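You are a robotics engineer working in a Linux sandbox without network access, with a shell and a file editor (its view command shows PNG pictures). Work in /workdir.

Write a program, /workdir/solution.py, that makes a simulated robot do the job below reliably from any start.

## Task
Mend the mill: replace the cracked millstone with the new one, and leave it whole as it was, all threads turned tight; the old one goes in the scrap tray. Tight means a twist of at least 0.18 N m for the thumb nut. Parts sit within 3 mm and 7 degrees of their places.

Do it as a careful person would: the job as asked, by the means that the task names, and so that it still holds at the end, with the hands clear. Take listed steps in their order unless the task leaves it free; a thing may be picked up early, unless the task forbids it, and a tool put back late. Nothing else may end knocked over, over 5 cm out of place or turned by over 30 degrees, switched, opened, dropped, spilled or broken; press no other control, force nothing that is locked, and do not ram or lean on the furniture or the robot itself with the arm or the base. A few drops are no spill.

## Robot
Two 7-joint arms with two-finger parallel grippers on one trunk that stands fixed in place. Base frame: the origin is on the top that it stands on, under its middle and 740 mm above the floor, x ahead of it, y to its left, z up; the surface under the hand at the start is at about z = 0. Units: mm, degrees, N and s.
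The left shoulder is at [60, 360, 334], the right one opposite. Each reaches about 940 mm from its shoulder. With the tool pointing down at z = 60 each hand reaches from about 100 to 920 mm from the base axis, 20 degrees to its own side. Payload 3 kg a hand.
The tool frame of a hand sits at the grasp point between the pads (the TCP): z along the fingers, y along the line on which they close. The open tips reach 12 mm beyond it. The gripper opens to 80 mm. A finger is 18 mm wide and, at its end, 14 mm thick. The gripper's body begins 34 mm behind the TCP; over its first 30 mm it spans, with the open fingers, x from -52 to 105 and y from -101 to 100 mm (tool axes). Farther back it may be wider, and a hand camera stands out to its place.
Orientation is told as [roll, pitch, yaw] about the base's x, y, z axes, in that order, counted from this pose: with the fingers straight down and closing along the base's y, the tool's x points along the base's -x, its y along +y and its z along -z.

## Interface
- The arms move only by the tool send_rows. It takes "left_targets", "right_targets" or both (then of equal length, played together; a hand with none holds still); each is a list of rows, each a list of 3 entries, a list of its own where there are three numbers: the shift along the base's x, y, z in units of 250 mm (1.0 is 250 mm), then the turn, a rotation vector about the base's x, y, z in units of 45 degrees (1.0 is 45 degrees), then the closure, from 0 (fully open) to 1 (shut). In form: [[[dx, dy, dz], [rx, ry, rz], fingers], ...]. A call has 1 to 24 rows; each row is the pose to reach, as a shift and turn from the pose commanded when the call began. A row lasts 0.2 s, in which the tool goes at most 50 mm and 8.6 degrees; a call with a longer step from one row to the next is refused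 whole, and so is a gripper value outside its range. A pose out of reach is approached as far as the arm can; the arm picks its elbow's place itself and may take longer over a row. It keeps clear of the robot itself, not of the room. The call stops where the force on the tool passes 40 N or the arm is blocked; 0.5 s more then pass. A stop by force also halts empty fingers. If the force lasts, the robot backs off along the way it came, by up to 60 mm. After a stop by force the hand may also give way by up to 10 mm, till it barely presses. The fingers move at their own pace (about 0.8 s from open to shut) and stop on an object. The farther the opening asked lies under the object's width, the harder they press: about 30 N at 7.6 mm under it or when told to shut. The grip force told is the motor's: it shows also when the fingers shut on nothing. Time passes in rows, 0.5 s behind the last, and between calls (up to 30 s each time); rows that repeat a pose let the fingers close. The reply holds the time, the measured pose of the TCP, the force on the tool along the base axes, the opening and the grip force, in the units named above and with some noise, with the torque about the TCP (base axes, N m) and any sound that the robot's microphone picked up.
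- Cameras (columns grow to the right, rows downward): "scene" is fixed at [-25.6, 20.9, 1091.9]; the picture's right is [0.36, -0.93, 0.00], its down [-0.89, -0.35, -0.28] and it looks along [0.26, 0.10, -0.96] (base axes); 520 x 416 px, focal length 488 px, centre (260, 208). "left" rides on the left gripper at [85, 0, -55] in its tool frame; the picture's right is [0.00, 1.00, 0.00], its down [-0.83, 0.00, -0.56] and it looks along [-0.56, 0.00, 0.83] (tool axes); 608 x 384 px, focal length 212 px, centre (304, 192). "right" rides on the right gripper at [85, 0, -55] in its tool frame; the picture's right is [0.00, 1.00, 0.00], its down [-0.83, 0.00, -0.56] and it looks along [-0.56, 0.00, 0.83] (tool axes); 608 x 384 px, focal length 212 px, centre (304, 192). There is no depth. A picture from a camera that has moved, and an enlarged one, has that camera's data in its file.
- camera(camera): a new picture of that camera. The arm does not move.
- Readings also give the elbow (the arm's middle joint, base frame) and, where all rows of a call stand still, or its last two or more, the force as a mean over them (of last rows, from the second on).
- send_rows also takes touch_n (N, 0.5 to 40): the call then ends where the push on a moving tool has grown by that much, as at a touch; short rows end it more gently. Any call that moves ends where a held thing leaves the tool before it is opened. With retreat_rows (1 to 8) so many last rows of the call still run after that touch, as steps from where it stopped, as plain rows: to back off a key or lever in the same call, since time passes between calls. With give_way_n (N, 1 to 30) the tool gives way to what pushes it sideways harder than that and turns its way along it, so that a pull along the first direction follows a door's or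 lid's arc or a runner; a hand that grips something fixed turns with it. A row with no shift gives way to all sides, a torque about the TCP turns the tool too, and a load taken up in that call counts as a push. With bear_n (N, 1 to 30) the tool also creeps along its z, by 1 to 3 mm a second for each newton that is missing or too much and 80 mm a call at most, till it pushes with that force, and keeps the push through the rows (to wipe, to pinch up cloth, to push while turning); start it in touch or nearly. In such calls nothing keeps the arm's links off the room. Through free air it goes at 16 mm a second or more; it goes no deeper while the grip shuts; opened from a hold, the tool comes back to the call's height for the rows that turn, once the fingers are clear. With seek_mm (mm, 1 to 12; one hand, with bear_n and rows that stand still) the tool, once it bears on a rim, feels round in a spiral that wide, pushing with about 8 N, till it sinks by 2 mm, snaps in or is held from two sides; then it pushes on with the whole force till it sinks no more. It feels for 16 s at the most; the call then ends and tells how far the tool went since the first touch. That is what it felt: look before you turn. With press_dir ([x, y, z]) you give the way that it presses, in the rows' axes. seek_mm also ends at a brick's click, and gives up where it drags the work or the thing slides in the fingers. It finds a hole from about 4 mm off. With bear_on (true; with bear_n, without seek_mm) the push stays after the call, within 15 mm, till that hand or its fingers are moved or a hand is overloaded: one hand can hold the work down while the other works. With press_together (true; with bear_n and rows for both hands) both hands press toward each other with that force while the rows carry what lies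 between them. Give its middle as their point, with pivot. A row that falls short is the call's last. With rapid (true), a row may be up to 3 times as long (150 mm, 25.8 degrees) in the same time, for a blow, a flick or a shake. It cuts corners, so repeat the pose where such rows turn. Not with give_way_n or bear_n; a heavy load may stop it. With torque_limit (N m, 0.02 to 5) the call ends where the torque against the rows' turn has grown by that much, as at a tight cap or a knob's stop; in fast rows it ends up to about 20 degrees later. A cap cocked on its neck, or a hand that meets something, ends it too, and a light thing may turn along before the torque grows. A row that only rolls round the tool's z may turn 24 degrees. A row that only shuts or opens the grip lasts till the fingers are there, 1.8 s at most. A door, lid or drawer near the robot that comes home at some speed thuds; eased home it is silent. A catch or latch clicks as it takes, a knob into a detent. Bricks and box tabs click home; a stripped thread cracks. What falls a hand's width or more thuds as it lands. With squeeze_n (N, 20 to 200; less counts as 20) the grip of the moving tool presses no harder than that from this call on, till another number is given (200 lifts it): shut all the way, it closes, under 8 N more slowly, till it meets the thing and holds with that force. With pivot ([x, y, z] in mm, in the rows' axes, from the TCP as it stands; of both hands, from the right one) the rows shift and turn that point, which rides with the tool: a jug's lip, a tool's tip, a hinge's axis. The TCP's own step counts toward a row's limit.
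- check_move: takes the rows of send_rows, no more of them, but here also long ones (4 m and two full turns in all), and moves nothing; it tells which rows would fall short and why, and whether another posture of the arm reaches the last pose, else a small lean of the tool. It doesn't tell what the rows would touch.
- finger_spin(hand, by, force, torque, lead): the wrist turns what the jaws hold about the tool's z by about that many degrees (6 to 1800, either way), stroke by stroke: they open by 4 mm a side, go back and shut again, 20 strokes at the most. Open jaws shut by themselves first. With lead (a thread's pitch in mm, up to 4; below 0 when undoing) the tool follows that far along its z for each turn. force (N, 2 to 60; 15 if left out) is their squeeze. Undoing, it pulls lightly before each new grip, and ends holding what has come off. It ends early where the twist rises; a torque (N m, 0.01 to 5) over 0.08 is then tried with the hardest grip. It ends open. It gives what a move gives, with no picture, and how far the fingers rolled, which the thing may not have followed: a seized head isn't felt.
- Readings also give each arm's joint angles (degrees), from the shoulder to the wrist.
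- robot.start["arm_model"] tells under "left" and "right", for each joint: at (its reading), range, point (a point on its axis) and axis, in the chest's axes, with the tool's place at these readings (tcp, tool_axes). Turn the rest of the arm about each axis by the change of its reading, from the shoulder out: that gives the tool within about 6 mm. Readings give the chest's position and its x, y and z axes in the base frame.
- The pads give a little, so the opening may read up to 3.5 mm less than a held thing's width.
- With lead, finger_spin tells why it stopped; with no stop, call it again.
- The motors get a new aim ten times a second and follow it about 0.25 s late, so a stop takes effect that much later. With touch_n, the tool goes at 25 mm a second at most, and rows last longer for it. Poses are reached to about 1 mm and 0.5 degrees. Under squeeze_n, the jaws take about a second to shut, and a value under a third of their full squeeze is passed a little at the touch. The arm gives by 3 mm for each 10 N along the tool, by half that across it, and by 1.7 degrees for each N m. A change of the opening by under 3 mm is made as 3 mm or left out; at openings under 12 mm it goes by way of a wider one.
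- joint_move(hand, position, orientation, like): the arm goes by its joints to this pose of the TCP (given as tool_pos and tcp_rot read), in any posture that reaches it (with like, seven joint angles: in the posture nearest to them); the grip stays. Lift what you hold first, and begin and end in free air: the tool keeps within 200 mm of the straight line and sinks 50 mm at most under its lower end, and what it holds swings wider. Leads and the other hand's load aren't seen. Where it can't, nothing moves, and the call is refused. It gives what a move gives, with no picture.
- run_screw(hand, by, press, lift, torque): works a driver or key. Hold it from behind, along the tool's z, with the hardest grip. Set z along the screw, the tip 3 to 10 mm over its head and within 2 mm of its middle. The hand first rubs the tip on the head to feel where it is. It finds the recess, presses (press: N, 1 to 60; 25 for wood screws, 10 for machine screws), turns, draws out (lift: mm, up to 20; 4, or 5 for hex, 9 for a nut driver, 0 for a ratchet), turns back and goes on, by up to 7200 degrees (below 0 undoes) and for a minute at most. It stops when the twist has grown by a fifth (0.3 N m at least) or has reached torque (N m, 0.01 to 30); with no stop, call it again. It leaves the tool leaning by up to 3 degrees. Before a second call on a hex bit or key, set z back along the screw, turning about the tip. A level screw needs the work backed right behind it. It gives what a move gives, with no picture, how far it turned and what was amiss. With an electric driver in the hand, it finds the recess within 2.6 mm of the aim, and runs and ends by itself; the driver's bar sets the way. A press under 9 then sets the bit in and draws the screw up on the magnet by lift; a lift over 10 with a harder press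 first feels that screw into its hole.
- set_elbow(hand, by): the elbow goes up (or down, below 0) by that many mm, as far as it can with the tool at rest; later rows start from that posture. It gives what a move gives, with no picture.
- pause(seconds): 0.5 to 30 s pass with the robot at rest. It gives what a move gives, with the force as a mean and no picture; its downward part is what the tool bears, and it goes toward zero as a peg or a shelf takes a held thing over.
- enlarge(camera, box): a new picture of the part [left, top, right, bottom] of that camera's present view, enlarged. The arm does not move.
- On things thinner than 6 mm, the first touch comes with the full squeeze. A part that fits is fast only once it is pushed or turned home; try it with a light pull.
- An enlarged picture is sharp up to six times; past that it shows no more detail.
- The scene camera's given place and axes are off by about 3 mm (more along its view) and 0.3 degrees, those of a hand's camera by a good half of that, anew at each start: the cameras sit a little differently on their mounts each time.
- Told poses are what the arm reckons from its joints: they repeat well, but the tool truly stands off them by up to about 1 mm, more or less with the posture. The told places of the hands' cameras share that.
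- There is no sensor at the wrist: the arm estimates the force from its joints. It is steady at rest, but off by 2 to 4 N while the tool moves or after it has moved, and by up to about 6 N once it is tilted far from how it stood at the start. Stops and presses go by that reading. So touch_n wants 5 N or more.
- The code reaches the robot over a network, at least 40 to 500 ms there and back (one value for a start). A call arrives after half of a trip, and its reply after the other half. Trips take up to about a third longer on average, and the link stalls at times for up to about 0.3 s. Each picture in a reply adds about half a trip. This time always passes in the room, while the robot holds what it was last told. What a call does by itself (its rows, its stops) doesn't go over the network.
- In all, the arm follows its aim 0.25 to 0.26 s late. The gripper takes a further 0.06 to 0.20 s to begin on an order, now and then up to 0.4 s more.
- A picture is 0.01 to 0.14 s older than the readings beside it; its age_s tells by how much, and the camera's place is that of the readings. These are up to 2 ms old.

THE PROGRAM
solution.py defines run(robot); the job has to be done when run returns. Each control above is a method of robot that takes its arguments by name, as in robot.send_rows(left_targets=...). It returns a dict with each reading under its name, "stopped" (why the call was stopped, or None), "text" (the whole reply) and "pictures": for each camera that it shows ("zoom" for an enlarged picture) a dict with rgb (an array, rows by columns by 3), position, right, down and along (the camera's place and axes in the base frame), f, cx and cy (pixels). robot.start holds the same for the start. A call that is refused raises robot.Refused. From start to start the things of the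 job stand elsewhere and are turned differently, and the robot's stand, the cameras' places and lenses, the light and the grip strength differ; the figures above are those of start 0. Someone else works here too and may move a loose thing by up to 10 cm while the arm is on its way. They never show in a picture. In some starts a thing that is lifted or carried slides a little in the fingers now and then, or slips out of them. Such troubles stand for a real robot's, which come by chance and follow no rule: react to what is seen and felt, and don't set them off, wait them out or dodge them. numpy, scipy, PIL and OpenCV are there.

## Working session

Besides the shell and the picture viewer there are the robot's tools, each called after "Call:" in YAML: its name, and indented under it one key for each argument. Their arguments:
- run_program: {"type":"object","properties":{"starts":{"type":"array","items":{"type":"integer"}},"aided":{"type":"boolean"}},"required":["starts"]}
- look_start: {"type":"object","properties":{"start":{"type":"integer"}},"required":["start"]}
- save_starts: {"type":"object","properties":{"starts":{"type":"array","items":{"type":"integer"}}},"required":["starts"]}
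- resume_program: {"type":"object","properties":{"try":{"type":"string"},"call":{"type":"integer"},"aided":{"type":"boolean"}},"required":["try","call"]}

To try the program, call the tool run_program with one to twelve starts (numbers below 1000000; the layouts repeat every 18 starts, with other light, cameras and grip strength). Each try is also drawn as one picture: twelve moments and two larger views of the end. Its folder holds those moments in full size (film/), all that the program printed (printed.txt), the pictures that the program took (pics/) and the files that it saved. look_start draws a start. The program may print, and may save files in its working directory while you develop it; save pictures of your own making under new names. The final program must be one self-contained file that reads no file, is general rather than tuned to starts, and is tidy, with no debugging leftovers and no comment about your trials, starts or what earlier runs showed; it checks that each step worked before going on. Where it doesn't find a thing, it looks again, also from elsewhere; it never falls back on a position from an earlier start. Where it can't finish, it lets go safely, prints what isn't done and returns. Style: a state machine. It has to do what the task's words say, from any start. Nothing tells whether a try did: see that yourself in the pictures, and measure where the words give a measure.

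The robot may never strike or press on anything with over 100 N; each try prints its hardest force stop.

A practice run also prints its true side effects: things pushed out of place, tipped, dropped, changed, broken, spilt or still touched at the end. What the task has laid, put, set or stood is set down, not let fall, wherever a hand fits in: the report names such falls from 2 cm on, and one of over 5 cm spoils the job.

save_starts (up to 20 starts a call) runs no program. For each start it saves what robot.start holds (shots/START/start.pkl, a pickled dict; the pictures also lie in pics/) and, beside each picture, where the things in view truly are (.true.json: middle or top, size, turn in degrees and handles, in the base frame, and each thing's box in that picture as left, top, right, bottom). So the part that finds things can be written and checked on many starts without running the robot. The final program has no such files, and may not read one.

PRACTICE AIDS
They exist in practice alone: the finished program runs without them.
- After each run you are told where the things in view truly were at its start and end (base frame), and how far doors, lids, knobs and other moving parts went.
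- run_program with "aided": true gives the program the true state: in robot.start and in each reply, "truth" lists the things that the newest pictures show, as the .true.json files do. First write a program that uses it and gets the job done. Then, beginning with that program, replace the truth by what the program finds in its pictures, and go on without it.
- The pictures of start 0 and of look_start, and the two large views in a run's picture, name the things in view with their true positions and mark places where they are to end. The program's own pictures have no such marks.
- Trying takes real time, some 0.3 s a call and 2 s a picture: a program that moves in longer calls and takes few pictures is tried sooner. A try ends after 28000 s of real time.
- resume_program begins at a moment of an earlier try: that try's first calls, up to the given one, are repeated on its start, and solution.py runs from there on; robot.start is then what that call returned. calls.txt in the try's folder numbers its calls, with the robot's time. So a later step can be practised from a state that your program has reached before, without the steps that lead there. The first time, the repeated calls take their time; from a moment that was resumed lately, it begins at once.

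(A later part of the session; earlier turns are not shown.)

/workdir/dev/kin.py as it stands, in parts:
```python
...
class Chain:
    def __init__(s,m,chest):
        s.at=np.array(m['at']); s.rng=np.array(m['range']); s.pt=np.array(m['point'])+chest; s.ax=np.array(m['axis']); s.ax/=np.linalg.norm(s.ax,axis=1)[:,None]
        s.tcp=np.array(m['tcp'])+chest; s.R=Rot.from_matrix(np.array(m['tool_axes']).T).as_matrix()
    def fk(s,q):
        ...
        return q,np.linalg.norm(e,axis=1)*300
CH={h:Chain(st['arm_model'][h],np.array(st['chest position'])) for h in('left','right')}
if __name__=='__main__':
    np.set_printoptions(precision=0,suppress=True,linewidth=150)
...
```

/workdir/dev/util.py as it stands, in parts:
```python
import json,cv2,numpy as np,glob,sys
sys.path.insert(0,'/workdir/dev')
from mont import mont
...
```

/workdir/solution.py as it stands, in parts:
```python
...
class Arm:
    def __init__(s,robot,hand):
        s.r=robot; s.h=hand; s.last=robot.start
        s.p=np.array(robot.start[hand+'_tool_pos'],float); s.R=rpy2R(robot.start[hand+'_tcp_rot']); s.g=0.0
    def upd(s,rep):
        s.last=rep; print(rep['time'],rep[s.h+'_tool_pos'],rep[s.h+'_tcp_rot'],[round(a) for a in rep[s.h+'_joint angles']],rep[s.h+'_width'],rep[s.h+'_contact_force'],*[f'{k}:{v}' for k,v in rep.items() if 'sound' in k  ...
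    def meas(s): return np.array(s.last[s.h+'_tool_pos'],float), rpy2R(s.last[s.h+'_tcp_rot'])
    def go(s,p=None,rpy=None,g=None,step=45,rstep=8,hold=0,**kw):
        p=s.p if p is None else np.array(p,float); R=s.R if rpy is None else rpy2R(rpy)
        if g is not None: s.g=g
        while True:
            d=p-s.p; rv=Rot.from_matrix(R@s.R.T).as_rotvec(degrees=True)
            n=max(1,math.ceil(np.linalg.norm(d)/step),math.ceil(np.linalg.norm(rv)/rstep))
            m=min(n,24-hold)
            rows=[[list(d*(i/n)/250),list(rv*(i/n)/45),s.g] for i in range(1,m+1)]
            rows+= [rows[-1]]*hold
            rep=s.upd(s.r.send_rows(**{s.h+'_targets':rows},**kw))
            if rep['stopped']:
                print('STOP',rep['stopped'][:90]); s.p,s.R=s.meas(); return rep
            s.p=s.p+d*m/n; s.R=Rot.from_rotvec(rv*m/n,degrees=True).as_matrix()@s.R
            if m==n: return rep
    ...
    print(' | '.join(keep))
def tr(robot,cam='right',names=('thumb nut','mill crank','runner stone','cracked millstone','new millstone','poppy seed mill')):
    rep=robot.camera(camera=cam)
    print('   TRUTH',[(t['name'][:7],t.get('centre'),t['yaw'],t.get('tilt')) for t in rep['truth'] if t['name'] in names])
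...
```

```bash
cd /workdir; cat > src/00_head.py <<'E'
"""Mend the poppy seed mill: swap the cracked millstone for the new one.

Lengths are in mm and angles in degrees, in the base frame.  A pose, of a hand or of a
thing, is the array (x, y, z, yaw, tilt): a turn by tilt about y, then by yaw about z.
A thing's origin lies on its axis, at its underside.
"""
import itertools
from collections import namedtuple

import cv2
import numpy as np
from scipy import ndimage, optimize
from scipy.spatial.transform import Rotation

NUT, CRANK, RUNNER, OLD, NEW = 'thumb nut', 'crank', 'runner stone', 'cracked millstone', 'new millstone'
MILL, TRAY, LEAFLET = 'mill', 'scrap tray', 'leaflet'

# seat: height of the underside on the mill; grasp: height of the TCP over the underside;
# width: across the jaws; opening: of the jaws on the way in; period: turn after which the
# part fits again (0: any turn); solids: upright cylinders (x, y, radius, bottom, top).
Part = namedtuple('Part', 'seat grasp width opening period solids')
MILLSTONE = Part(64, 16.5, 58, 80, 90, [(0, 0, 29, 0, 16)])
PARTS = {
    OLD: MILLSTONE,
    NEW: MILLSTONE,
    RUNNER: Part(80, 54, 14, 34, 90, [(0, 0, 29, 0, 36), (0, 0, 11, 36, 53)]),
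    CRANK: Part(120, 14.5, 30, 50, 360,
                [(0, 0, 15, 0, 14), (28, 0, 9, 0, 8), (46, 0, 9, 0, 8), (64, 0, 9, 0, 8), (82, 0, 11, 0, 44)]),
    NUT: Part(134, 21, 30, 50, 0, [(0, 0, 15, 0, 22)]),
}
MILL_SOLIDS = [(0, 0, 65, 0, 15), (0, 0, 71, 15, 60), (0, -72, 15, 38, 60), (0, -84, 15, 38, 58)]
SPINDLE_TOP = 150
PAN_FLOOR = 50
TRAY_SIZE, TRAY_FLOOR = (140, 110, 30), 4
LEAFLET_SIZE = (420, 193, 265)
PITCH = 1.25            # of the spindle's thread
THREAD = 7.4            # how far the nut travels on it
STONE_TILT = 45         # lean of the hand that lets the spindle pass between palm and camera
TWIST = 0.26            # N m that the nut is tightened with
DOWN = np.diag([-1., 1., -1.])


class Trouble(Exception):
    """A step did not work; the state machine takes stock and tries again."""


def wrap(angle, period=360):
    return (np.asarray(angle) + period / 2) % period - period / 2


def bearing(v):
    return np.degrees(np.arctan2(v[..., 1], v[..., 0]))


def shifted(pose, ahead=0., aside=0., up=0., turn=0., lean=0.):
    """The pose moved along its own heading, across it and upward, then turned."""
    c, s = np.cos(np.radians(pose[3])), np.sin(np.radians(pose[3]))
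    return pose + np.array([c * ahead - s * aside, s * ahead + c * aside, up, turn, lean])


def rotation(pose):
    pose = np.asarray(pose, float)
    yaw, tilt = np.radians(pose[..., 3]), np.radians(pose[..., 4])
    c, s, ct, st = np.cos(yaw), np.sin(yaw), np.cos(tilt), np.sin(tilt)
    rows = np.stack([c * ct, -s, c * st, s * ct, c, s * st, -st, 0 * c, ct], -1)
    return rows.reshape(pose.shape[:-1] + (3, 3))


def place(points, pose):
    """Points of a thing's own frame in the base frame, for one pose or many."""
    pose = np.asarray(pose, float)
    return np.asarray(points, float) @ rotation(pose).swapaxes(-1, -2) + pose[..., None, :3]


def between(start, waypoints, step, turn):
    """Evenly spaced poses from start through the waypoints."""
    poses = []
    for goal in waypoints:
        way = goal - start
        n = int(np.ceil(max(np.linalg.norm(way[:3]) / step, np.hypot(way[3], way[4]) / turn, 1e-6)))
        poses += [start + way * (i + 1) / n for i in range(n)]
        start = goal
    return np.array(poses)


class Grip(namedtuple('Grip', 'ahead aside up spin tilt')):
    """How a part sits in the hand: the hand's offset and lean when the part is level."""

    def hand_pose(self, part_pose):
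        level = np.append(part_pose[:3], [part_pose[3] - self.spin, self.tilt])
        return shifted(level, self.ahead, self.aside, self.up)

    def part_points(self, points):
        """Points of the part in the frame of the hand's pose."""
        hand = self.hand_pose(np.zeros(5))
        return (np.asarray(points, float) - hand[:3]) @ rotation(hand)


def plain_grip(name, spin, tilt=0):
    """The grip that puts the middle of the pads on the part."""
    return Grip(4 * np.sin(np.radians(tilt)), 0, PARTS[name].grasp, spin, tilt)


E
cat > src/10_arm.py <<'E'
class Arm:
    """One arm: its readings, its kinematics and its straight moves."""

    def __init__(self, robot, hand):
        self.robot, self.hand = robot, hand
        self.side = 1 if hand == 'right' else -1
        model, chest = robot.start['arm_model'][hand], np.array(robot.start['chest position'])
        self.rest, self.limits = np.array(model['at']), np.array(model['range'])
        self.pivots, self.axes = np.array(model['point']) + chest, np.array(model['axis'])
        self.axes /= np.linalg.norm(self.axes, axis=1, keepdims=True)
        self.rest_tcp = np.array(model['tcp']) + chest
        self.rest_axes = Rotation.from_matrix(np.array(model['tool_axes']).T).as_matrix()
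        self.shoulder = self.pivots[0]
        self.opening = 80.
        self.held = self.grip = None
        self.read(robot.start)

    def read(self, reply, aim=None):
        """Take in a reply; the aim is kept as the commanded pose where the arm reached it."""
        self.stopped = reply['stopped'] or ''
        self.width = reply[self.hand + '_width']
        self.joints = np.array(reply[self.hand + '_joint angles'])
        position = np.array(reply[self.hand + '_tool_pos'])
        self.turned = Rotation.from_euler('xyz', reply[self.hand + '_tcp_rot'], degrees=True).as_matrix()
        yaw = bearing(self.turned[:, 1]) - 90
        wound = self.azimuth(position) - self.side * self.joints[6]
        tilt = np.degrees(np.arctan2(-self.turned[2, 0], self.turned[2, 2]))
        self.pose = np.append(position, [wound + wrap(yaw - wound), tilt])
        self.arrived = aim is not None and not self.stopped and self.near(aim)
        self.aim, self.aim_turned = (aim, rotation(aim)) if self.arrived else (self.pose, self.turned)

    def near(self, pose):
        miss = self.pose - pose
        return np.linalg.norm(miss[:3]) < 3.5 and np.hypot(miss[3], miss[4]) < 2.5

    def azimuth(self, point):
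        return bearing(np.asarray(point)[..., :2] - self.shoulder[:2])

    def unwound(self, pose):
        """The pose with its yaw counted within the wrist's range, or None."""
        middle = self.azimuth(pose) + self.side * 45
        off = wrap(pose[3] - middle)
        return np.array([*pose[:3], middle + off, pose[4]]) if abs(off) < 170 else None

    def rows(self, poses):
        rows, last = [], np.zeros(3)
        for pose in poses:
            turn = Rotation.from_matrix(rotation(pose) @ self.aim_turned.T).as_rotvec(degrees=True)
            if turn @ last < -90 ** 2 / 2:
                turn *= 1 - 360 / np.linalg.norm(turn)
            rows.append([((pose[:3] - self.aim[:3]) / 250).tolist(), (turn / 45).tolist(), 1 - self.opening / 80])
            last = turn
        return {self.hand + '_targets': rows}

    def send(self, poses, **options):
        self.read(self.robot.send_rows(**self.rows(poses), **options), poses[-1])
        if self.held and self.width < PARTS[self.held].width - 4.5:
            raise Slipped(self.held)
        return self.arrived

    def move(self, *waypoints, step=45, turn=8, **options):
        """Go through the waypoints; False where a stop came first or the arm fell short."""
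        poses = between(self.aim, waypoints, step, turn)
        for part in np.array_split(poses, (len(poses) + 23) // 24):
            if not self.send(part, **options):
                return False
        return True

    def go(self, *waypoints, **options):
        if not self.move(*waypoints, **options):
            raise Trouble(f'the {self.hand} hand did not get through: {self.stopped or "it fell short"}')

    def feel(self, *waypoints, force=7):
        """Creep through the waypoints; True where the hand touched something."""
        return not self.move(*waypoints, step=5, turn=4, touch_n=force)

    def jaws(self, opening):
        self.opening = float(np.clip(opening, 0, 80))
        self.send([self.aim])

    def release(self):
        self.held = self.grip = None
        self.jaws(self.width + 14)

    def can_follow(self, waypoints):
        poses = between(self.aim, waypoints, 400, 45)
        try:
            reply = self.robot.check_move(**self.rows(poses))
        except self.robot.Refused:
            return False
        return not any('fall short' in key for key in reply)

    def forward(self, joints):
        """TCP, tool axes and the joints' points and axes, for many postures at once."""
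        turned, shift = np.tile(np.eye(3), (len(joints), 1, 1)), np.zeros((len(joints), 3))
        points, axes = [], []
        for pivot, axis, angle in zip(self.pivots, self.axes, np.radians(joints - self.rest).T):
            points.append(turned @ pivot + shift)
            axes.append(turned @ axis)
            k, angle = np.cross(np.eye(3), axis), angle[:, None, None]
            turned = turned @ (np.eye(3) + np.sin(angle) * k + (1 - np.cos(angle)) * k @ k)
            shift = points[-1] - turned @ pivot
        return turned @ self.rest_tcp + shift, turned @ self.rest_axes, np.stack(points, 1), np.stack(axes, 1)

    def postures(self, poses):
        """For each pose: how many degrees the joints have to spare, and points along the forearm."""
        azimuth = self.azimuth(poses)
        joints = np.tile([0., 15, 10, 120, 0, 70, 0], (len(poses), 1))
        joints[:, 0], joints[:, 6] = self.side * azimuth - 10, self.side * (azimuth - poses[:, 3])
        low, high = self.limits.T
        for k in range(45):
            tcp, tool, points, axes = self.forward(joints)
            twist = Rotation.from_matrix(rotation(poses) @ DOWN @ tool.swapaxes(1, 2)).as_rotvec()
            miss = np.concatenate([(poses[:, :3] - tcp) / 300, twist], 1)[..., None]
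            jacobian = np.concatenate([np.cross(axes, tcp[:, None] - points) / 300, axes], 2).swapaxes(1, 2)
            inverse = jacobian.swapaxes(1, 2) @ np.linalg.inv(jacobian @ jacobian.swapaxes(1, 2) + 2e-3 * np.eye(6))
            centring = -0.3 * (k < 35) * ((2 * joints - low - high) / (high - low))[..., None] ** 5
            change = (inverse @ (miss - jacobian @ centring) + centring)[..., 0]
            change /= np.maximum(1, np.abs(change).max(1, keepdims=True) / 0.4)
            joints = np.clip(joints + np.degrees(change), low + 1, high - 1)
        spare = np.minimum(np.minimum(joints - low, high - joints).min(1), joints[:, 3] - 28)
        spare[np.linalg.norm(miss[..., 0], axis=1) > 0.005] = -1
        along = np.linspace(0, 1, 5)[:, None]
        return spare, points[:, None, 5] * (1 - along) + points[:, None, 3] * along

    def spheres(self, opening, name=None, grip=None):
        """Spheres (x, y, z, radius) that cover the hand and its load, in the frame of the hand's pose."""
        spheres = [(0, side * (opening / 2 + out), z, radius)
                   for side in (-1, 1) for out, z, radius in ((7, -5, 10), (10, 10, 11), (14, 24, 13))]
        spheres += [(0, y, 52, 19) for y in np.linspace(-85, 85, 9)]
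        spheres += [(0, y, 82, 28) for y in np.linspace(-76, 76, 6)]
        spheres += [(37, 0, 61, 22), (-93, 0, 66, 25), (-55, 0, 82, 16), (0, 0, 135, 48), (0, 0, 180, 50), (0, 0, 225, 50)]
        if name:
            around = np.radians(np.arange(0, 360, 30))
            rims = [(x + radius * np.cos(a), y + radius * np.sin(a), z)
                    for x, y, radius, bottom, top in PARTS[name].solids for z in (bottom, top)
                    for a in (around if radius > 12 else around[::3])]
            spheres += [(*point, 0) for point in grip.part_points(rims + [(0, 0, 0)])]
        return np.array(spheres, float)


class Slipped(Trouble):
    def __init__(self, name):
        super().__init__(f'the {name} slipped out of the fingers')


E
cat > src/20_room.py <<'E'
class Room:
    """What stands where, and how much room a hand has among it."""

    CELL, CORNER, SHAPE = 10, np.array([-300, -800]), (130, 170)

    def __init__(self, arms):
        self.arms = arms
        self.poses = {}
        self.mounted = [OLD, RUNNER, CRANK, NUT]
        self.bare = np.zeros(self.SHAPE, bool)
        self.to_edge = np.full(self.SHAPE, 1e3)

    def cells(self):
        xy = self.CORNER + self.CELL * np.stack(np.indices(self.SHAPE), -1)
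        return np.dstack([xy, np.zeros(self.SHAPE)])

    def lookup(self, grid, points):
        index = np.clip(np.round((points[..., :2] - self.CORNER) / self.CELL).astype(int), 0, np.array(self.SHAPE) - 1)
        return grid[index[..., 0], index[..., 1]]

    def add_bare(self, seen):
        """Note where bare table was seen; a hand stays within its outline, clear of the walls."""
        self.bare |= ndimage.binary_opening(seen, iterations=2)
        labels, _ = ndimage.label(self.bare)
        largest = labels == 1 + np.argmax(np.bincount(labels.ravel(), minlength=2)[1:])
        outline = np.zeros(self.SHAPE, np.uint8)
        if largest.any():
            cv2.fillConvexPoly(outline, cv2.convexHull(np.argwhere(largest)[:, ::-1].astype(np.int32)), 1)
            self.to_edge = self.CELL * ndimage.distance_transform_edt(outline)

    def seat(self, name, yaw=None):
        mill = self.poses[MILL]
        return np.array([mill[0], mill[1], PARTS[name].seat, mill[3] if yaw is None else yaw, 0])

    def cylinders(self, skip):
        things = [(np.append(arm.shoulder[:2], [0, 0, 0]), [(0, 0, 88, 0, 400)]) for arm in self.arms]
        things.append((np.zeros(5), [(-10, 0, 62, 0, 70), (-10, 0, 45, 0, 1100)]))
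        if MILL in self.poses:
            things.append((self.poses[MILL], MILL_SOLIDS))
            if 'spindle' not in skip:
                things.append((self.poses[MILL], [(0, 0, 4, 0, SPINDLE_TOP), (0, 0, 21, 0, PARTS[OLD].seat)]))
        things += [(self.poses[name], part.solids) for name, part in PARTS.items()
                   if name in self.poses and name not in skip]
        return np.array([(*place([(x, y, 0)], pose)[0, :2], radius, pose[2] + bottom, pose[2] + top)
                         for pose, solids in things for x, y, radius, bottom, top in solids])

    def distance(self, points, skip=()):
        """From each point to the nearest obstacle."""
        def outside(a, b):
            return np.hypot(np.maximum(a, 0), np.maximum(b, 0)) + np.minimum(np.maximum(a, b), 0)

        def local(name):
            return np.abs((points - self.poses[name][:3]) @ rotation(self.poses[name]))

        z = points[..., 2]
        nearest = self.lookup(self.to_edge, points).copy()
        for x, y, radius, bottom, top in self.cylinders(skip):
            radial = np.hypot(points[..., 0] - x, points[..., 1] - y) - radius
            nearest = np.minimum(nearest, outside(radial, np.maximum(bottom - z, z - top)))
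        if TRAY in self.poses:
            u, (length, width, height) = local(TRAY), TRAY_SIZE
            wall = np.abs(outside(u[..., 0] - length / 2 + 2, u[..., 1] - width / 2 + 2)) - 2
            nearest = np.minimum(nearest, outside(wall, z - height))
        if LEAFLET in self.poses:
            u, (length, depth, height) = local(LEAFLET), LEAFLET_SIZE
            slope = (u[..., 1] * height + (z - height) * depth / 2) / np.hypot(height, depth / 2)
            nearest = np.minimum(nearest, outside(u[..., 0] - length / 2, np.maximum(slope, z - height)) - 8)
        return nearest

    def clearance(self, poses, spheres, skip=()):
        return (self.distance(place(spheres[:, :3], poses), skip) - spheres[:, 3]).min(-1)

    def route(self, arm, goal):
        """The lowest clear way from where the hand is to the goal, or None."""
        spheres = arm.spheres(max(arm.opening, arm.width), arm.held, arm.grip)
        start = arm.aim
        needed = min(22, self.clearance(np.array([start, goal]), spheres).min() - 2)
        vias = [None] + ([self.poses[MILL][:2]] if MILL in self.poses else [])
        for via, height in itertools.product(vias, max(start[2], goal[2]) + np.array([0, 30, 70, 120, 180, 250, 320])):
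            way = [np.array([*pose[:2], height, *pose[3:]]) for pose in (start, goal)] + [goal]
            if via is not None:
                way.insert(1, np.array([*via, *(way[0] + way[1])[2:] / 2]))
            if self.clearance(between(start, way, 15, 6), spheres).min() >= needed:
                yield way

    def plan(self, arm, options, skip=()):
        """Choose the best of the options that is clear and in reach; return it with the way to it."""
        rated = []
        for option in options:
            first = arm.unwound(option.poses[0])
            if first is not None:
                poses = np.array(option.poses) + first - option.poses[0]
                free = self.clearance(between(poses[0], poses, 25, 15), option.spheres, skip).min()
                if free > 2:
                    cost = option.cost + 3 * max(0, 22 - free) + 0.05 * abs(first[3] - arm.aim[3])
                    rated.append(option._replace(cost=cost, poses=poses))
        rated.sort(key=lambda option: option.cost)
        for batch in (rated[:40], rated[40:200]):
            if not batch:
                break
            spare, forearm = arm.postures(np.array([option.poses[k] for option in batch for k in (0, -1)]))
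            spare = spare.reshape(-1, 2).min(1)
            free = (self.distance(forearm[:, :3], skip) - 60).reshape(len(batch), -1).min(1)
            costs = [option.cost for option in batch] + 2.5 * np.maximum(0, 25 - spare) + np.maximum(0, 30 - free)
            for k in [k for k in np.argsort(costs) if spare[k] > 3 and free[k] > 0][:12]:
                for way in itertools.islice(self.route(arm, batch[k].poses[0]), 0, 5, 4):
                    if arm.can_follow(way + list(batch[k].poses[1:])):
                        return batch[k], way
        return None, None


# poses: from a pose in free air to the pose of the work; spheres: the hand and its load.
Option = namedtuple('Option', 'cost poses spheres grip')


E
cat > src/30_aided.py <<'E'
import pickle
NAMES = {NUT: 'thumb nut', CRANK: 'mill crank', RUNNER: 'runner stone', OLD: 'cracked millstone', NEW: 'new millstone',
         MILL: 'poppy seed mill', TRAY: 'scrap tray', LEAFLET: 'leaflet'}
LOG = []


class Eye:
    def __init__(self, robot, room):
        self.robot, self.room = robot, room
        self.truth = {}
        self.note(robot.start)
        self.mount = {}
        for arm in room.arms:
            pic = robot.start['pictures'][arm.hand]
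            self.mount[arm.hand] = dict(position=(pic['position'] - arm.pose[:3]) @ arm.turned, f=pic['f'],
                                        axes=np.array([pic['right'], pic['down'], pic['along']]) @ arm.turned)

    def note(self, reply):
        self.now = {}
        for t in reply['truth']:
            if 'centre' in t or t['name'] not in self.now:
                self.now[t['name']] = t
        self.truth.update(self.now)

    def look(self, arm, tag, point=None, half=None):
        if point is None:
            reply = self.robot.camera(camera=arm.hand)
        else:
            m = self.mount[arm.hand]
            d = m['axes'] @ ((point[:3] - arm.pose[:3]) @ arm.turned - m['position'])
            c, r = np.array([304, 192]) + m['f'] * d[:2] / d[2], np.clip(m['f'] * half / d[2], 32, 192)
            size = np.array([r * 608 / 384, r])
            c = np.clip(c, size, np.array([608, 384]) - size)
            reply = self.robot.enlarge(camera=arm.hand, box=[int(round(v)) for v in (*(c - size), *(c + size))])
        self.note(reply)
        LOG.append(dict(tag=tag, hand=arm.hand, pose=arm.pose, turned=arm.turned, width=arm.width, held=arm.held,
                        grip=arm.grip and tuple(arm.grip), truth=self.now, mounted=list(self.room.mounted), time=reply.get('time')))
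        pickle.dump(LOG, open('log.pkl', 'wb'))

    def pose(self, name):
        t = self.truth[NAMES[name]]
        c = t.get('centre', t.get('top'))
        pose = np.array([c[0], c[1], t.get('foot_top_z', [0])[0], t['yaw'], 0.])
        if name == CRANK:
            pose = shifted(pose, -39)
        if name == MILL:
            pose = shifted(pose, 0, 12)
        return pose

    def find(self, arm, name, guess):
        self.look(arm, 'find ' + name, guess[:3] + (0, 0, 20), {TRAY: 110, CRANK: 100, MILL: 95}.get(name, 60))
        if NAMES[name] not in self.now:
            return None
        if self.now[NAMES[name]].get('tilt', 0) > 8:
            print('TILTED', self.now[NAMES[name]])
        return self.pose(name)

    def in_hand(self, arm, tag):
        name, grip = arm.held, arm.grip
        self.look(arm, tag + ' ' + name, place(grip.part_points([(0, 0, 5)]), arm.pose)[0], 55)
        t = self.truth[NAMES[name]]
        pose = self.pose(name)
        pose[2] = t['centre'][2] - t['size'][2] / 2
        off = (arm.pose[:3] - pose[:3]) @ rotation(np.array([0, 0, 0, arm.pose[3], 0]))
        spin = grip.spin + wrap(pose[3] - arm.pose[3] - grip.spin, PARTS[name].period) if PARTS[name].period else grip.spin
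        print('   in hand', tag, name, (off - grip[:3]).round(1), round(spin - grip.spin, 1), t['tilt'], arm.width)
        if name == CRANK:
            off[2] = grip.up if t['tilt'] else off[2]
        return Grip(off[0], 0, off[2], spin, grip.tilt)


E
cat > src/40_job.py <<'E'
class Job:
    """The state machine: each state does one step, checks it and names the next state."""

    VIEWS = [(370, 60, 430, 0, 34), (340, 60, 430, 0, -5)]

    def __init__(self, robot):
        self.robot = robot
        self.right, self.left = Arm(robot, 'right'), Arm(robot, 'left')
        self.arm = self.right
        self.room = Room([self.right, self.left])
        self.eye = Eye(robot, self.room)
        self.part = None
        self.scrapped = self.tight = False
        self.spins = {}
        self.troubles = 0

    def run(self):
        state = self.survey
        while state:
            try:
                print(f'{state.__name__} {self.part}', self.arm.pose.round(1))
                state = state()
            except Trouble as trouble:
                print('Trouble:', trouble, self.arm.pose.round(1), self.arm.stopped)
                self.troubles += 1
                state = self.recover if self.troubles < 4 else None

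    def travel(self, options, skip=()):
        option, way = self.room.plan(self.arm, options, skip)
        if option is None:
            raise Trouble('there is no clear way to the next step')
        self.arm.go(*way)
        return option

    def park_left(self):
        arm = self.left
        for azimuth in (75, 130):
            pose = shifted(np.array([*arm.shoulder[:2], 540, azimuth, 0]), 340)
            reply = self.robot.joint_move(hand='left', position=pose[:3].tolist(), orientation=[0, 0, azimuth],
                                          like=[-azimuth, -30, 0, 125, 0, 95, 0])
            arm.read(reply)
        print('left', arm.joints)

    def survey(self):
        eye, room = self.eye, self.room
        self.left.go(np.array([330., 520, 520, 0, 0]))
        eye.look(self.left, 'left')
        self.park_left()
        for view in self.VIEWS:
            self.right.go(np.array(view, float))
            eye.look(self.right, 'survey')
        for name in (MILL, TRAY, LEAFLET, NEW):
            room.poses[name] = eye.pose(name)
        room.poses[MILL][:2] = eye.pose(NUT)[:2]
        for name in room.mounted:
            room.poses[name] = room.seat(name)
        return self.study_mill

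    def study_mill(self):
        arm, room = self.arm, self.room
        mill = room.poses[MILL]
        for turn, tilt in ((-80, 0), (30, 35), (100, 0)):
            options = [Option(abs(off), [np.array([*mill[:2], 215, arm.azimuth(mill) + turn + off, tilt])], arm.spheres(80), None)
                       for off in range(-60, 61, 15)]
            self.travel(options)
            self.eye.find(arm, MILL, mill + (0, 0, 90, 0, 0))
        return self.decide

    def decide(self):
        room = self.room
        self.arm = self.right
        if OLD in room.mounted:
            self.part = room.mounted[-1]
            return self.unscrew if self.part == NUT else self.take_off
        if not self.scrapped:
            self.part = OLD
            return self.pick_up
        for self.part in (NEW, RUNNER, CRANK, NUT):
            if self.part not in room.mounted:
                return self.pick_up
        return self.finish if self.tight else self.screw_on

    def after_taking(self):
        if self.part == OLD:
            return self.scrap
        return self.set_aside if OLD in self.room.mounted else self.fit

    # Taking hold

    def grips(self, name, pose, fitting):
        """The grips on a part at this pose, with their costs."""
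        if name == CRANK:
            return [(abs(off), plain_grip(name, 180 + off)) for off in (0, -15, 15, -30, 30)]
        if name == RUNNER:
            return [(0, plain_grip(name, spin)) for spin in (0, 90, 180, 270)]
        tilts = [0] if name == NUT else [STONE_TILT] if fitting else [30, 15, 0]
        return [(0, plain_grip(name, spin, tilt)) for spin in range(0, 360, 10) for tilt in tilts]

    def over_mill(self, pose, grip):
        return np.array([*pose[:2], max(200, SPINDLE_TOP + 18 + grip.up), *pose[3:]])

    def close_on(self, name, grip):
        arm = self.arm
        arm.jaws(0)
        if not -3.5 < arm.width - PARTS[name].width < 2:
            width = arm.width
            arm.jaws(PARTS[name].opening)
            raise Trouble(f'the jaws shut to {width:.0f} mm and not on the {name}')
        arm.held, arm.grip = name, grip
        self.room.poses.pop(name)
        if name in self.room.mounted:
            self.room.mounted.remove(name)

    def take_off(self):
        arm, room, name = self.arm, self.room, self.part
        pose, opening = room.poses[name], PARTS[name].opening
        options = []
        for cost, grip in self.grips(name, pose, True):
            work = grip.hand_pose(pose)
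            options.append(Option(cost, [self.over_mill(work, grip), work], arm.spheres(opening), grip))
        arm.opening = opening
        option = self.travel(options, room.mounted + ['spindle'])
        hover, work = option.poses
        found = self.eye.find(arm, name, pose)
        print('   seen', found)
        arm.go(shifted(work, up=25))
        if arm.feel(work, force=10):
            raise Trouble(f'the fingers met something on the way to the {name}')
        self.close_on(name, option.grip)
        self.eye.in_hand(arm, 'seated')
        self.spins[name] = option.grip.spin
        arm.go(hover, step=12)
        arm.grip = self.eye.in_hand(arm, 'lifted')
        return self.after_taking

    def pick_up(self):
        arm, room, name = self.arm, self.room, self.part
        opening = PARTS[name].opening
        for _ in range(4):
            pose = room.poses[name]
            options = []
            for (cost, grip), out in itertools.product(self.grips(name, pose, name != OLD), (0, 60)):
                work = grip.hand_pose(pose)
                poses = [shifted(work, out, up=65), shifted(work, out, up=6), work]
                load = arm.spheres(opening, name, grip)[len(arm.spheres(opening)):]
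                free = room.clearance(between(work, poses[::-1], 8, 8), load, [name])
                if free[1:].min() < min(6, free[0] + 0.5) or free[-5:].min() < 6:
                    continue
                cost += out / 6 + 40 * (grip.spin != self.spins.get(name, grip.spin))
                options.append(Option(cost, poses, arm.spheres(opening), grip))
            arm.opening = opening
            option = self.travel(options, [name])
            found = self.eye.find(arm, name, pose)
            if found is None:
                return self.search
            room.poses[name] = found
            moved = found - pose
            moved[3] = wrap(moved[3], PARTS[name].period) if name in (RUNNER, CRANK) else 0
            if np.linalg.norm(moved[:3]) < 6 and abs(moved[3]) < 6:
                break
            print('   MOVED', moved)
        hover, low, work = option.poses + moved
        grip = option.grip
        if name in (NEW, OLD):
            grip = grip._replace(spin=found[3] - work[3])
        arm.go(shifted(low, up=20))
        if arm.feel(low, work, force=10):
            raise Trouble(f'the fingers met something on the way to the {name}')
        again = self.eye.find(arm, name, found)
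        if np.abs(again - found).max() > 2:
            print('   MOVED LATE', again - found)
        self.close_on(name, grip)
        arm.go(shifted(work, up=6), low, hover, step=15)
        arm.grip = self.eye.in_hand(arm, 'lifted')
        return self.after_taking

    # Setting down

    def lower(self, work):
        """Lower the load until it stands."""
        arm = self.arm
        arm.go(shifted(work, up=14), step=25)
        if not arm.feel(shifted(work, up=-10)):
            raise Trouble(f'the {self.part} found nothing to stand on')

    def set_aside(self):
        arm, room, name = self.arm, self.room, self.part
        mill, grip = room.poses[MILL], arm.grip
        spheres = arm.spheres(PARTS[name].opening, name, grip)
        spots = np.array([(*shifted(np.array([*mill[:3], angle, 0]), radius)[:2], 0, yaw, 0)
                          for radius in range(140, 330, 30) for angle in range(0, 360, 12)
                          for yaw in arm.azimuth(mill) + grip.spin + np.arange(-60, 151, 30)])
        free = np.min([room.distance(place([(x, y, 20)], spots)[:, 0]) - radius
                       for x, y, radius, _, _ in PARTS[name].solids], 0)
        costs = 0.2 * np.linalg.norm(spots[:, :2] - mill[:2], axis=1) + 1.2 * np.maximum(0, 70 - free)
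        costs += 0.15 * np.abs(np.linalg.norm(spots[:, :2] - arm.shoulder[:2], axis=1) - 500)
        if name != NEW:
            costs += np.maximum(0, 220 - np.linalg.norm(spots[:, :2] - room.poses[NEW][:2], axis=1))
        options = [Option(costs[k], [shifted(grip.hand_pose(spots[k]), up=65), grip.hand_pose(spots[k])], spheres, grip)
                   for k in np.argsort(costs)[:400] if free[k] > 20]
        option = self.travel(options)
        hover, work = option.poses
        arm.grip = grip = self.eye.in_hand(arm, 'carried')
        self.lower(work)
        print('   stood at', (arm.pose - work).round(1))
        arm.release()
        room.poses[name] = shifted(np.array([*work[:2], 0, work[3], 0]), -grip.ahead, turn=grip.spin)
        arm.go(hover)
        found = self.eye.find(arm, name, room.poses[name])
        print('   stands', (found - room.poses[name]).round(1))
        room.poses[name] = found
        return self.decide

    def scrap(self):
        arm, room, grip = self.arm, self.room, self.arm.grip
        spheres = arm.spheres(72)
        for _ in range(4):
            tray = room.poses[TRAY]
            options = []
            for yaw, tilt in itertools.product(range(0, 360, 15), (30, 20)):
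                lean = np.radians(max(0, grip.tilt - tilt))
                work = np.array([*tray[:2], TRAY_FLOOR + grip.up + 29 * np.sin(lean), tray[3] + yaw, min(tilt, grip.tilt)])
                options.append(Option(30 - tilt, [shifted(work, 70, up=110), shifted(work, up=60), work], spheres, grip))
            option = self.travel(options)
            found = self.eye.find(arm, TRAY, tray)
            room.poses[TRAY] = found
            if np.linalg.norm(found[:2] - tray[:2]) < 6:
                break
            print('   MOVED', found - tray)
        _, hover, work = option.poses + np.append(found[:2] - tray[:2], [0, 0, 0])
        arm.go(hover)
        self.lower(work)
        print('   stood at', (arm.pose - work).round(1))
        arm.release()
        arm.go(shifted(work, up=80))
        room.poses[OLD] = self.eye.find(arm, OLD, np.append(found[:2], [TRAY_FLOOR, 0, 0]))
        print('   stands', room.poses[OLD], self.eye.pose(TRAY))
        self.scrapped = True
        return self.decide

    def fit(self):
        arm, room, name = self.arm, self.room, self.part
        part, grip = PARTS[name], arm.grip
        options = []
        for turn in range(0, 360, part.period or 15):
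            work = grip.hand_pose(room.seat(name, room.poses[MILL][3] + turn))
            cost = 60 * (name == RUNNER and turn != 0)
            options.append(Option(cost, [self.over_mill(work, grip), work], arm.spheres(part.width + 14), grip))
        option = self.travel(options, room.mounted + ['spindle'])
        arm.grip = self.eye.in_hand(arm, 'carried')
        self.eye.find(arm, MILL, room.poses[MILL] + (0, 0, 60, 0, 0))
        seat = room.seat(name, option.poses[1][3] + grip.spin)
        work = arm.grip.hand_pose(seat)
        entry = SPINDLE_TOP - part.seat
        arm.go(shifted(work, up=entry + 8), step=20)
        rest = THREAD if name == NUT else 0
        for _ in range(3):
            touched = arm.feel(shifted(work, up=rest - 6))
            high = arm.pose[2] - work[2] - rest
            print('   touch', touched, round(high, 1), (arm.pose - work).round(1))
            if high < 2:
                break
            arm.send([arm.aim] * 2, bear_n=8, seek_mm=4)
            print('   seek', (arm.pose - work).round(1), arm.stopped[:100])
        else:
            raise Trouble(f'the {name} does not go home')
        self.eye.in_hand(arm, 'seated')
        room.poses[name] = seat
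        room.mounted.append(name)
        if name == NUT:
            return self.screw_on
        arm.release()
        arm.go(self.over_mill(work, grip), step=20)
        print('   sits', self.eye.find(arm, name, seat), seat)
        return self.decide

    # The thread

    def stroke_range(self, height):
        """The widest range of yaws that the hand can sweep on the nut."""
        arm, room = self.arm, self.room
        mill = room.poses[MILL]
        yaws = arm.azimuth(mill) + 45 + np.arange(-140, 141, 10.)
        poses = np.array([(*mill[:2], height, yaw, 0) for yaw in yaws])
        clear = room.clearance(poses, arm.spheres(44), room.mounted + ['spindle']) > 6
        spans = [(a, b) for a in range(0, len(yaws), 2) for b in range(a + 6, len(yaws), 2) if clear[a:b + 1].all()]
        spans.sort(key=lambda span: span[0] - span[1])
        here = np.array([*mill[:2], height, arm.aim[3], 0])
        reach = {}
        for span in spans:
            for end in span:
                if end not in reach:
                    reach[end] = arm.can_follow([here, poses[end]])
            if reach[span[0]] and reach[span[1]]:
                return yaws[span[0]], yaws[span[1]]
        raise Trouble('the hand has no room to turn the nut')

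    def stroke(self, start, end, height, **options):
        """Go back to one yaw with the jaws open, shut them, and turn the nut to the other."""
        arm, mill = self.arm, self.room.poses[MILL]
        back = np.array([*mill[:2], height, start, 0])
        if not arm.near(back):
            arm.held = None
            arm.jaws(41)
            arm.go(np.array([*back[:3], arm.aim[3], 0]), back, turn=23)
        if arm.opening:
            arm.jaws(0)
        if abs(arm.width - PARTS[NUT].width) > 3.5:
            raise Trouble('the jaws did not shut on the nut')
        arm.move(shifted(back, up=PITCH * (end - start) / 360, turn=end - start), turn=23, **options)
        print('   stroke', arm.pose.round(1), arm.width, arm.stopped[:60])

    def unscrew(self):
        arm, room = self.arm, self.room
        grip, seat = plain_grip(NUT, 0), room.poses[NUT]
        arm.opening = PARTS[NUT].opening
        options = []
        for yaw in range(0, 360, 15):
            work = grip.hand_pose(room.seat(NUT, yaw))
            options.append(Option(0, [self.over_mill(work, grip), work], arm.spheres(50), grip))
        hover, work = self.travel(options, room.mounted + ['spindle']).poses
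        print('   seen', self.eye.find(arm, NUT, seat))
        low, high = self.stroke_range(work[2])
        print('   range', low, high)
        arm.go(shifted(work, up=25))
        if arm.feel(work, force=10):
            raise Trouble('the fingers met something on the way to the nut')
        while arm.aim[2] < work[2] + THREAD - 0.9:
            self.stroke(low, high, arm.aim[2])
        arm.jaws(41)
        print('   seen', self.eye.find(arm, NUT, seat))
        arm.go(np.array([*work[:2], arm.aim[2], low, 0]), turn=23)
        for _ in range(6):
            arm.read(self.robot.finger_spin(hand=arm.hand, by=-360, force=30, lead=-PITCH))
            print('   spin', arm.pose.round(1), arm.width, arm.stopped[:80])
            if 'come off' in arm.stopped:
                break
        else:
            raise Trouble('the nut does not come off')
        self.close_on(NUT, grip)
        arm.go(np.array([*arm.aim[:2], hover[2], arm.aim[3], 0]), step=12)
        arm.grip = self.eye.in_hand(arm, 'lifted')
        return self.after_taking

    def screw_on(self):
        arm, room = self.arm, self.room
        low, high = self.stroke_range(arm.aim[2])
        print('   range', low, high)
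        if arm.held:
            arm.move(np.array([*arm.aim[:3], low, 0]), turn=20, bear_n=5)
            print('   started', arm.pose.round(1), arm.stopped[:80])
        height = min(arm.pose[2], PARTS[NUT].seat + PARTS[NUT].grasp + THREAD)
        for _ in range(int(12 * 360 / (high - low))):
            self.stroke(high, low, height, torque_limit=0.15)
            height = max(arm.aim[2], PARTS[NUT].seat + PARTS[NUT].grasp - 1)
            if arm.stopped:
                break
        arm.read(self.robot.finger_spin(hand=arm.hand, by=40, torque=TWIST, lead=PITCH, force=30))
        print('   spin', arm.pose.round(1), arm.width, arm.stopped[:80])
        arm.opening = arm.width
        self.tight = 'torque' in arm.stopped
        arm.jaws(60)
        arm.go(np.array([*arm.aim[:2], 215, arm.aim[3], 0]))
        print('   sits', self.eye.find(arm, NUT, room.poses[NUT]), self.eye.pose(CRANK))
        return self.finish

    def search(self):
        arm = self.arm
        self.travel([Option(0, [np.array(self.VIEWS[0], float)], arm.spheres(80), None)])
        self.eye.look(arm, 'search')
        print('   search', self.eye.now.get(NAMES[self.part]))
        self.room.poses[self.part] = pose = self.eye.pose(self.part)
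        if np.linalg.norm(pose[:2] - self.room.poses[MILL][:2]) < 5:
            self.room.mounted.append(self.part)
        return self.decide

    def recover(self):
        arm = self.arm
        if arm.held and arm.width > PARTS[arm.held].width - 4.5:
            arm.go(np.array([*arm.aim[:2], 230, *arm.aim[3:]]))
            return self.after_taking
        self.eye.look(arm, 'trouble')
        print('   ', self.eye.now.get(NAMES[self.part]))
        arm.held = arm.grip = None
        arm.jaws(PARTS[self.part].opening)
        arm.go(np.array([*arm.aim[:2], max(arm.aim[2], 230), *arm.aim[3:]]))
        return self.search

    def finish(self):
        self.arm.go(shifted(self.arm.aim, up=120))
        self.eye.look(self.arm, 'end')


def run(robot):
    Job(robot).run()
E
cat > build.sh <<'E'
#!/bin/sh
# usage: build.sh files...
cd /workdir/src; cat "$@" > ../solution.py; cd ..; python -m py_compile solution.py
E
chmod +x build.sh; ./build.sh 00_head.py 10_arm.py 20_room.py 30_aided.py 40_job.py
```

```text
(no output)
```

```bash
cd /workdir; cat > dev/layouts.py <<'E'
import json,pickle,glob,numpy as np
def layout(s):
    T={}
    for f in sorted(glob.glob(f'/workdir/shots/{s}/pics/*.true.json')):
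        for t in json.load(open(f))['things']:
            if 'centre' in t or t['name'] not in T: T[t['name']]=t
    for f in glob.glob(f'/workdir/runs/012_start{s}/log.pkl'):
        tr=pickle.load(open(f,'rb'))[1]
        for t in (tr.values() if isinstance(tr,dict) else tr):
            if 'centre' in t or t['name'] not in T: T[t['name']]=t
    return T
if __name__=='__main__':
    for s in range(18):
        T=layout(s); print(s,len(T),[(k,T[k].get('centre',T[k].get('top')),T[k]['yaw']) for k in ('scrap tray',) if k in T])
E
python dev/layouts.py
cat > dev/mock.py <<'E'
import sys,pickle,copy,time,numpy as np,importlib.util,os
from scipy.spatial.transform import Rotation as Rot
sys.path.insert(0,'/workdir/dev')
from layouts import layout
def loadsol(f='/workdir/solution.py'):
    spec=importlib.util.spec_from_file_location('sol',f); m=importlib.util.module_from_spec(spec); spec.loader.exec_module(m); return m
S=loadsol()
class Refused(Exception): pass
class Mock:
    Refused=Refused
    def __init__(s,n,shift=None):
        s.start=pickle.load(open(f'/workdir/shots/{n}/start.pkl','rb')); T=layout(n); s.t=0; s.calls=0
        nut=T['thumb nut']; x,y,_=nut['centre']; yaw=T['mill crank']['yaw']
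        s.P={k:np.array([x,y,p.seat,yaw,0.]) for k,p in S.PARTS.items()}
        s.P[S.MILL]=np.array([x,y,0,yaw,0.])
        for k,nm in ((S.NEW,'new millstone'),(S.TRAY,'scrap tray'),(S.LEAFLET,'leaflet')):
            t=T.get(nm,dict(top=[300,-200,0],yaw=-90)); c=t.get('centre',t.get('top')); s.P[k]=np.array([c[0],c[1],0,t['yaw'],0.])
        if shift is not None: s.P[S.NEW][:2]+=shift
        s.p={h:np.array(s.start[h+'_tool_pos']) for h in('left','right')}; s.R={h:np.eye(3) for h in s.p}; s.yaw={h:0. for h in s.p}; s.w={h:80. for h in s.p}
        s.held=None; s.start['truth']=s.truth(); s.turned=0
    def truth(s):
        o=[]
        H={S.NUT:22,S.CRANK:44,S.RUNNER:53,S.OLD:16,S.NEW:16}
        names={S.NUT:'thumb nut',S.CRANK:'mill crank',S.RUNNER:'runner stone',S.OLD:'cracked millstone',S.NEW:'new millstone',S.MILL:'poppy seed mill',S.TRAY:'scrap tray',S.LEAFLET:'leaflet'}
        for k,p in s.P.items():
            c=S.shifted(p,39) if k==S.CRANK else S.shifted(p,0,-12) if k==S.MILL else p
            h=H.get(k,10); o.append(dict(name=names[k],centre=[c[0],c[1],p[2]+h/2],size=[0,0,h],yaw=p[3],tilt=0,foot_top_z=[p[2],p[2]+h]))
        return o
    def rep(s,stopped=None):
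        s.calls+=1
        r=dict(stopped=stopped,time=s.t,text='',truth=s.truth(),pictures={})
        for h,sd in(('left',-1),('right',1)):
            az=np.degrees(np.arctan2(s.p[h][1]+360*sd,s.p[h][0]-60))
            r[h+'_tool_pos']=list(s.p[h]); r[h+'_tcp_rot']=list(Rot.from_matrix(s.R[h]).as_euler('xyz',degrees=True)); r[h+'_width']=s.w[h]; r[h+'_joint angles']=[0]*6+[sd*(az-s.yaw[h])]
        return r
    def camera(s,**k): return s.rep()
    enlarge=camera
    def check_move(s,**k):
        assert len(list(k.values())[0])<=24
        return {}
    def joint_move(s,hand,position,orientation,like=None):
        s.p[hand]=np.array(position); s.R[hand]=Rot.from_euler('xyz',orientation,degrees=True).as_matrix(); s.yaw[hand]=orientation[2]; return s.rep()
    def finger_spin(s,hand,by,**k):
        s.t+=10
        if by<0: return s.rep('it has come off its thread')
        s.held=None; s.w[hand]=38; s.P[S.NUT][2]=134; return s.rep('rose to the torque')
    def send_rows(s,**k):
        h='left' if 'left_targets' in k else 'right'; rows=k[h+'_targets']; assert 1<=len(rows)<=24
        p0,R0=s.p[h].copy(),s.R[h].copy(); s.t+=0.6
        for d,r,g in rows:
            p=p0+250*np.array(d); R=Rot.from_rotvec(45*np.array(r),degrees=True).as_matrix()@R0
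            ang=np.degrees(Rot.from_matrix(R@s.R[h].T).magnitude()); dp=p-s.p[h]
            assert np.linalg.norm(dp)<=50 and ang<=24 and 0<=g<=1,(dp,ang,g)
            assert ang<=8.6 or abs(R[2,2])>.999
            dy=S.wrap(S.bearing(R[:,1])-90-s.yaw[h]); s.yaw[h]+=dy; s.p[h],s.R[h]=p,R; s.t+=.2; w=80*(1-g)
            if s.held and s.hh==h:
                n=s.held; P=s.P[n]; P[:3]=p+R@s.off; P[3]+=dy
                on=np.linalg.norm(P[:2]-s.P[S.MILL][:2])<5
                floor=S.PARTS[n].seat+(7.4*(n==S.NUT and 'touch_n' in k)) if on else 0
                if 'torque_limit' in k and P[2]<134: return s.rep('torque')
                if P[2]<floor-.5 and 'touch_n' in k: s.p[h][2]+=floor-P[2]; P[2]=floor; return s.rep('touch')
                if w>S.PARTS[n].width: s.held=None; P[2]=P[2] if n==S.NUT and on else floor
                else: w=S.PARTS[n].width
            elif w<5:
                n=min(S.PARTS,key=lambda n:np.linalg.norm(s.P[n][:3]+(0,0,S.PARTS[n].grasp)-p))
                if np.linalg.norm(s.P[n][:3]+(0,0,S.PARTS[n].grasp)-p)<10: s.held=n; s.hh=h; s.off=(s.P[n][:3]-p)@R; w=S.PARTS[n].width
            s.w[h]=w
        return s.rep()
if __name__=='__main__':
    os.chdir('/tmp')
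    for n in map(int,sys.argv[1:]):
        t=time.time(); m=Mock(n); print('=====',n); S.run(m); print('DONE',n,round(m.t),m.calls,round(time.time()-t,1))
E
python dev/mock.py 0 2>&1 | cut -c1-150
```

```text
0 8 [('scrap tray', [243.0, -90.0, 4.0], -70.0)]
1 8 [('scrap tray', [259.0, -119.0, 4.0], -90.0)]
2 7 [('scrap tray', [156.0, -96.0, 4.0], -104.0)]
3 8 [('scrap tray', [251.0, -70.0, 4.0], -147.0)]
4 7 [('scrap tray', [437.0, -177.0, 15.0], -108.0)]
5 8 [('scrap tray', [374.0, -234.0, 15.0], -72.0)]
6 8 [('scrap tray', [272.0, -111.0, 4.0], -104.0)]
7 7 [('scrap tray', [268.0, -128.0, 4.0], -116.0)]
8 8 [('scrap tray', [353.0, -88.0, 15.0], -77.0)]
9 6 []
10 8 [('scrap tray', [164.0, -135.0, 15.0], -173.0)]
11 8 [('scrap tray', [118.0, -210.0, 4.0], -108.0)]
12 8 [('scrap tray', [361.0, -248.0, 15.0], -99.0)]
13 8 [('scrap tray', [101.0, -99.0, 4.0], -107.0)]
14 8 [('scrap tray', [258.0, -25.0, 4.0], -109.0)]
15 8 [('scrap tray', [194.0, -96.0, 4.0], -127.0)]
16 8 [('scrap tray', [201.0, -86.0, 4.0], -92.0)]
17 7 []
===== 0
survey None [558.5 -38.6 373.5  -0.   -0. ]
left [0.         0.         0.         0.         0.         0.
 0.01291159]
study_mill None [340.  60. 430.   0.  -5.]
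decide None [360.  100.  215.  156.9  -0. ]
unscrew thumb nut [360.  100.  215.  156.9  -0. ]
   seen [360. 100. 134. -90.   0.]
   range -38.10260234490244 241.89739765509756
   stroke [360.  100.  156.  241.9  -0. ] 30 
   stroke [360.  100.  156.9 241.9  -0. ] 30 
   stroke [360.  100.  157.9 241.9  -0. ] 30 
   stroke [360.  100.  158.9 241.9   0. ] 30 
   stroke [360.  100.  159.9 241.9   0. ] 30 
   stroke [360.  100.  160.8 241.9   0. ] 30 
   stroke [360.  100.  161.8 241.9   0. ] 30 
   seen [ 360.          100.          140.80555556 1870.            0.        ]
   spin [360.  100.  161.8 -38.1  -0. ] 41.0 it has come off its thread
   in hand lifted thumb nut [ 0.  0. -0.] 0 0 30
after_taking thumb nut [360.  100.  200.  -38.1   0. ]
set_aside thumb nut [360.  100.  200.  -38.1   0. ]
   in hand carried thumb nut [0. 0. 0.] 0 0 30
   stood at [ 0.  0.  0.  0. -0.]
   stands [   0.     0.     0.  1908.1    0. ]
decide thumb nut [445.  -47.2  86.   -3.1   0. ]
take_off crank [445.  -47.2  86.   -3.1   0. ]
   seen [360. 100. 120. -90.   0.]
   in hand seated crank [0. 0. 0.] -0.0 0 30
   in hand lifted crank [ 0.  0. -0.] -0.0 0 30
after_taking crank [360. 100. 200.  90.  -0.]
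set_aside crank [360. 100. 200.  90.  -0.]
   in hand carried crank [0. 0. 0.] 0.0 0 30
   stood at [ 0.  0.  0. -0. -0.]
   stands [   0.    0.    0. -360.    0.]
decide crank [164.4 141.6  79.5  26.9  -0. ]
take_off runner stone [164.4 141.6  79.5  26.9  -0. ]
   seen [360. 100.  80. -90.   0.]
   in hand seated runner stone [0. 0. 0.] 0.0 0 14
   in hand lifted runner stone [ 0.  0. -0.] 0.0 0 14
after_taking runner stone [360. 100. 222.  -0.  -0.]
set_aside runner stone [360. 100. 222.  -0.  -0.]
   in hand carried runner stone [ 0.  0. -0.] 0.0 0 14
   stood at [ 0.  0. -0. -0.  0.]
   stands [   0.    0.    0. -360.    0.]
decide runner stone [526.3  64.7 119.   -3.1   0. ]
take_off cracked millstone [526.3  64.7 119.   -3.1   0. ]
   seen [360. 100.  64. -90.   0.]
   in hand seated cracked millstone [ 0. -0.  0.] 0.0 0 58
   in hand lifted cracked millstone [-0. -0.  0.] 0.0 0 58
after_taking cracked millstone [362.8 100.  200.    0.   45. ]
scrap cracked millstone [362.8 100.  200.    0.   45. ]
Trouble: the cracked millstone found nothing to stand on [243. -90.  18.  35.  30.] 
recover cracked millstone [243. -90.  18.  35.  30.]
after_taking cracked millstone [243. -90. 230.  35.  30.]
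scrap cracked millstone [243. -90. 230.  35.  30.]
Trouble: the cracked millstone found nothing to stand on [243. -90.  18.  35.  30.] 
recover cracked millstone [243. -90.  18.  35.  30.]
after_taking cracked millstone [243. -90. 230.  35.  30.]
scrap cracked millstone [243. -90. 230.  35.  30.]
Trouble: the cracked millstone found nothing to stand on [243. -90.  18.  35.  30.] 
recover cracked millstone [243. -90.  18.  35.  30.]
after_taking cracked millstone [243. -90. 230.  35.  30.]
scrap cracked millstone [243. -90. 230.  35.  30.]
Trouble: the cracked millstone found nothing to stand on [243. -90.  18.  35.  30.] 
DONE 0 164 121 1.3
```

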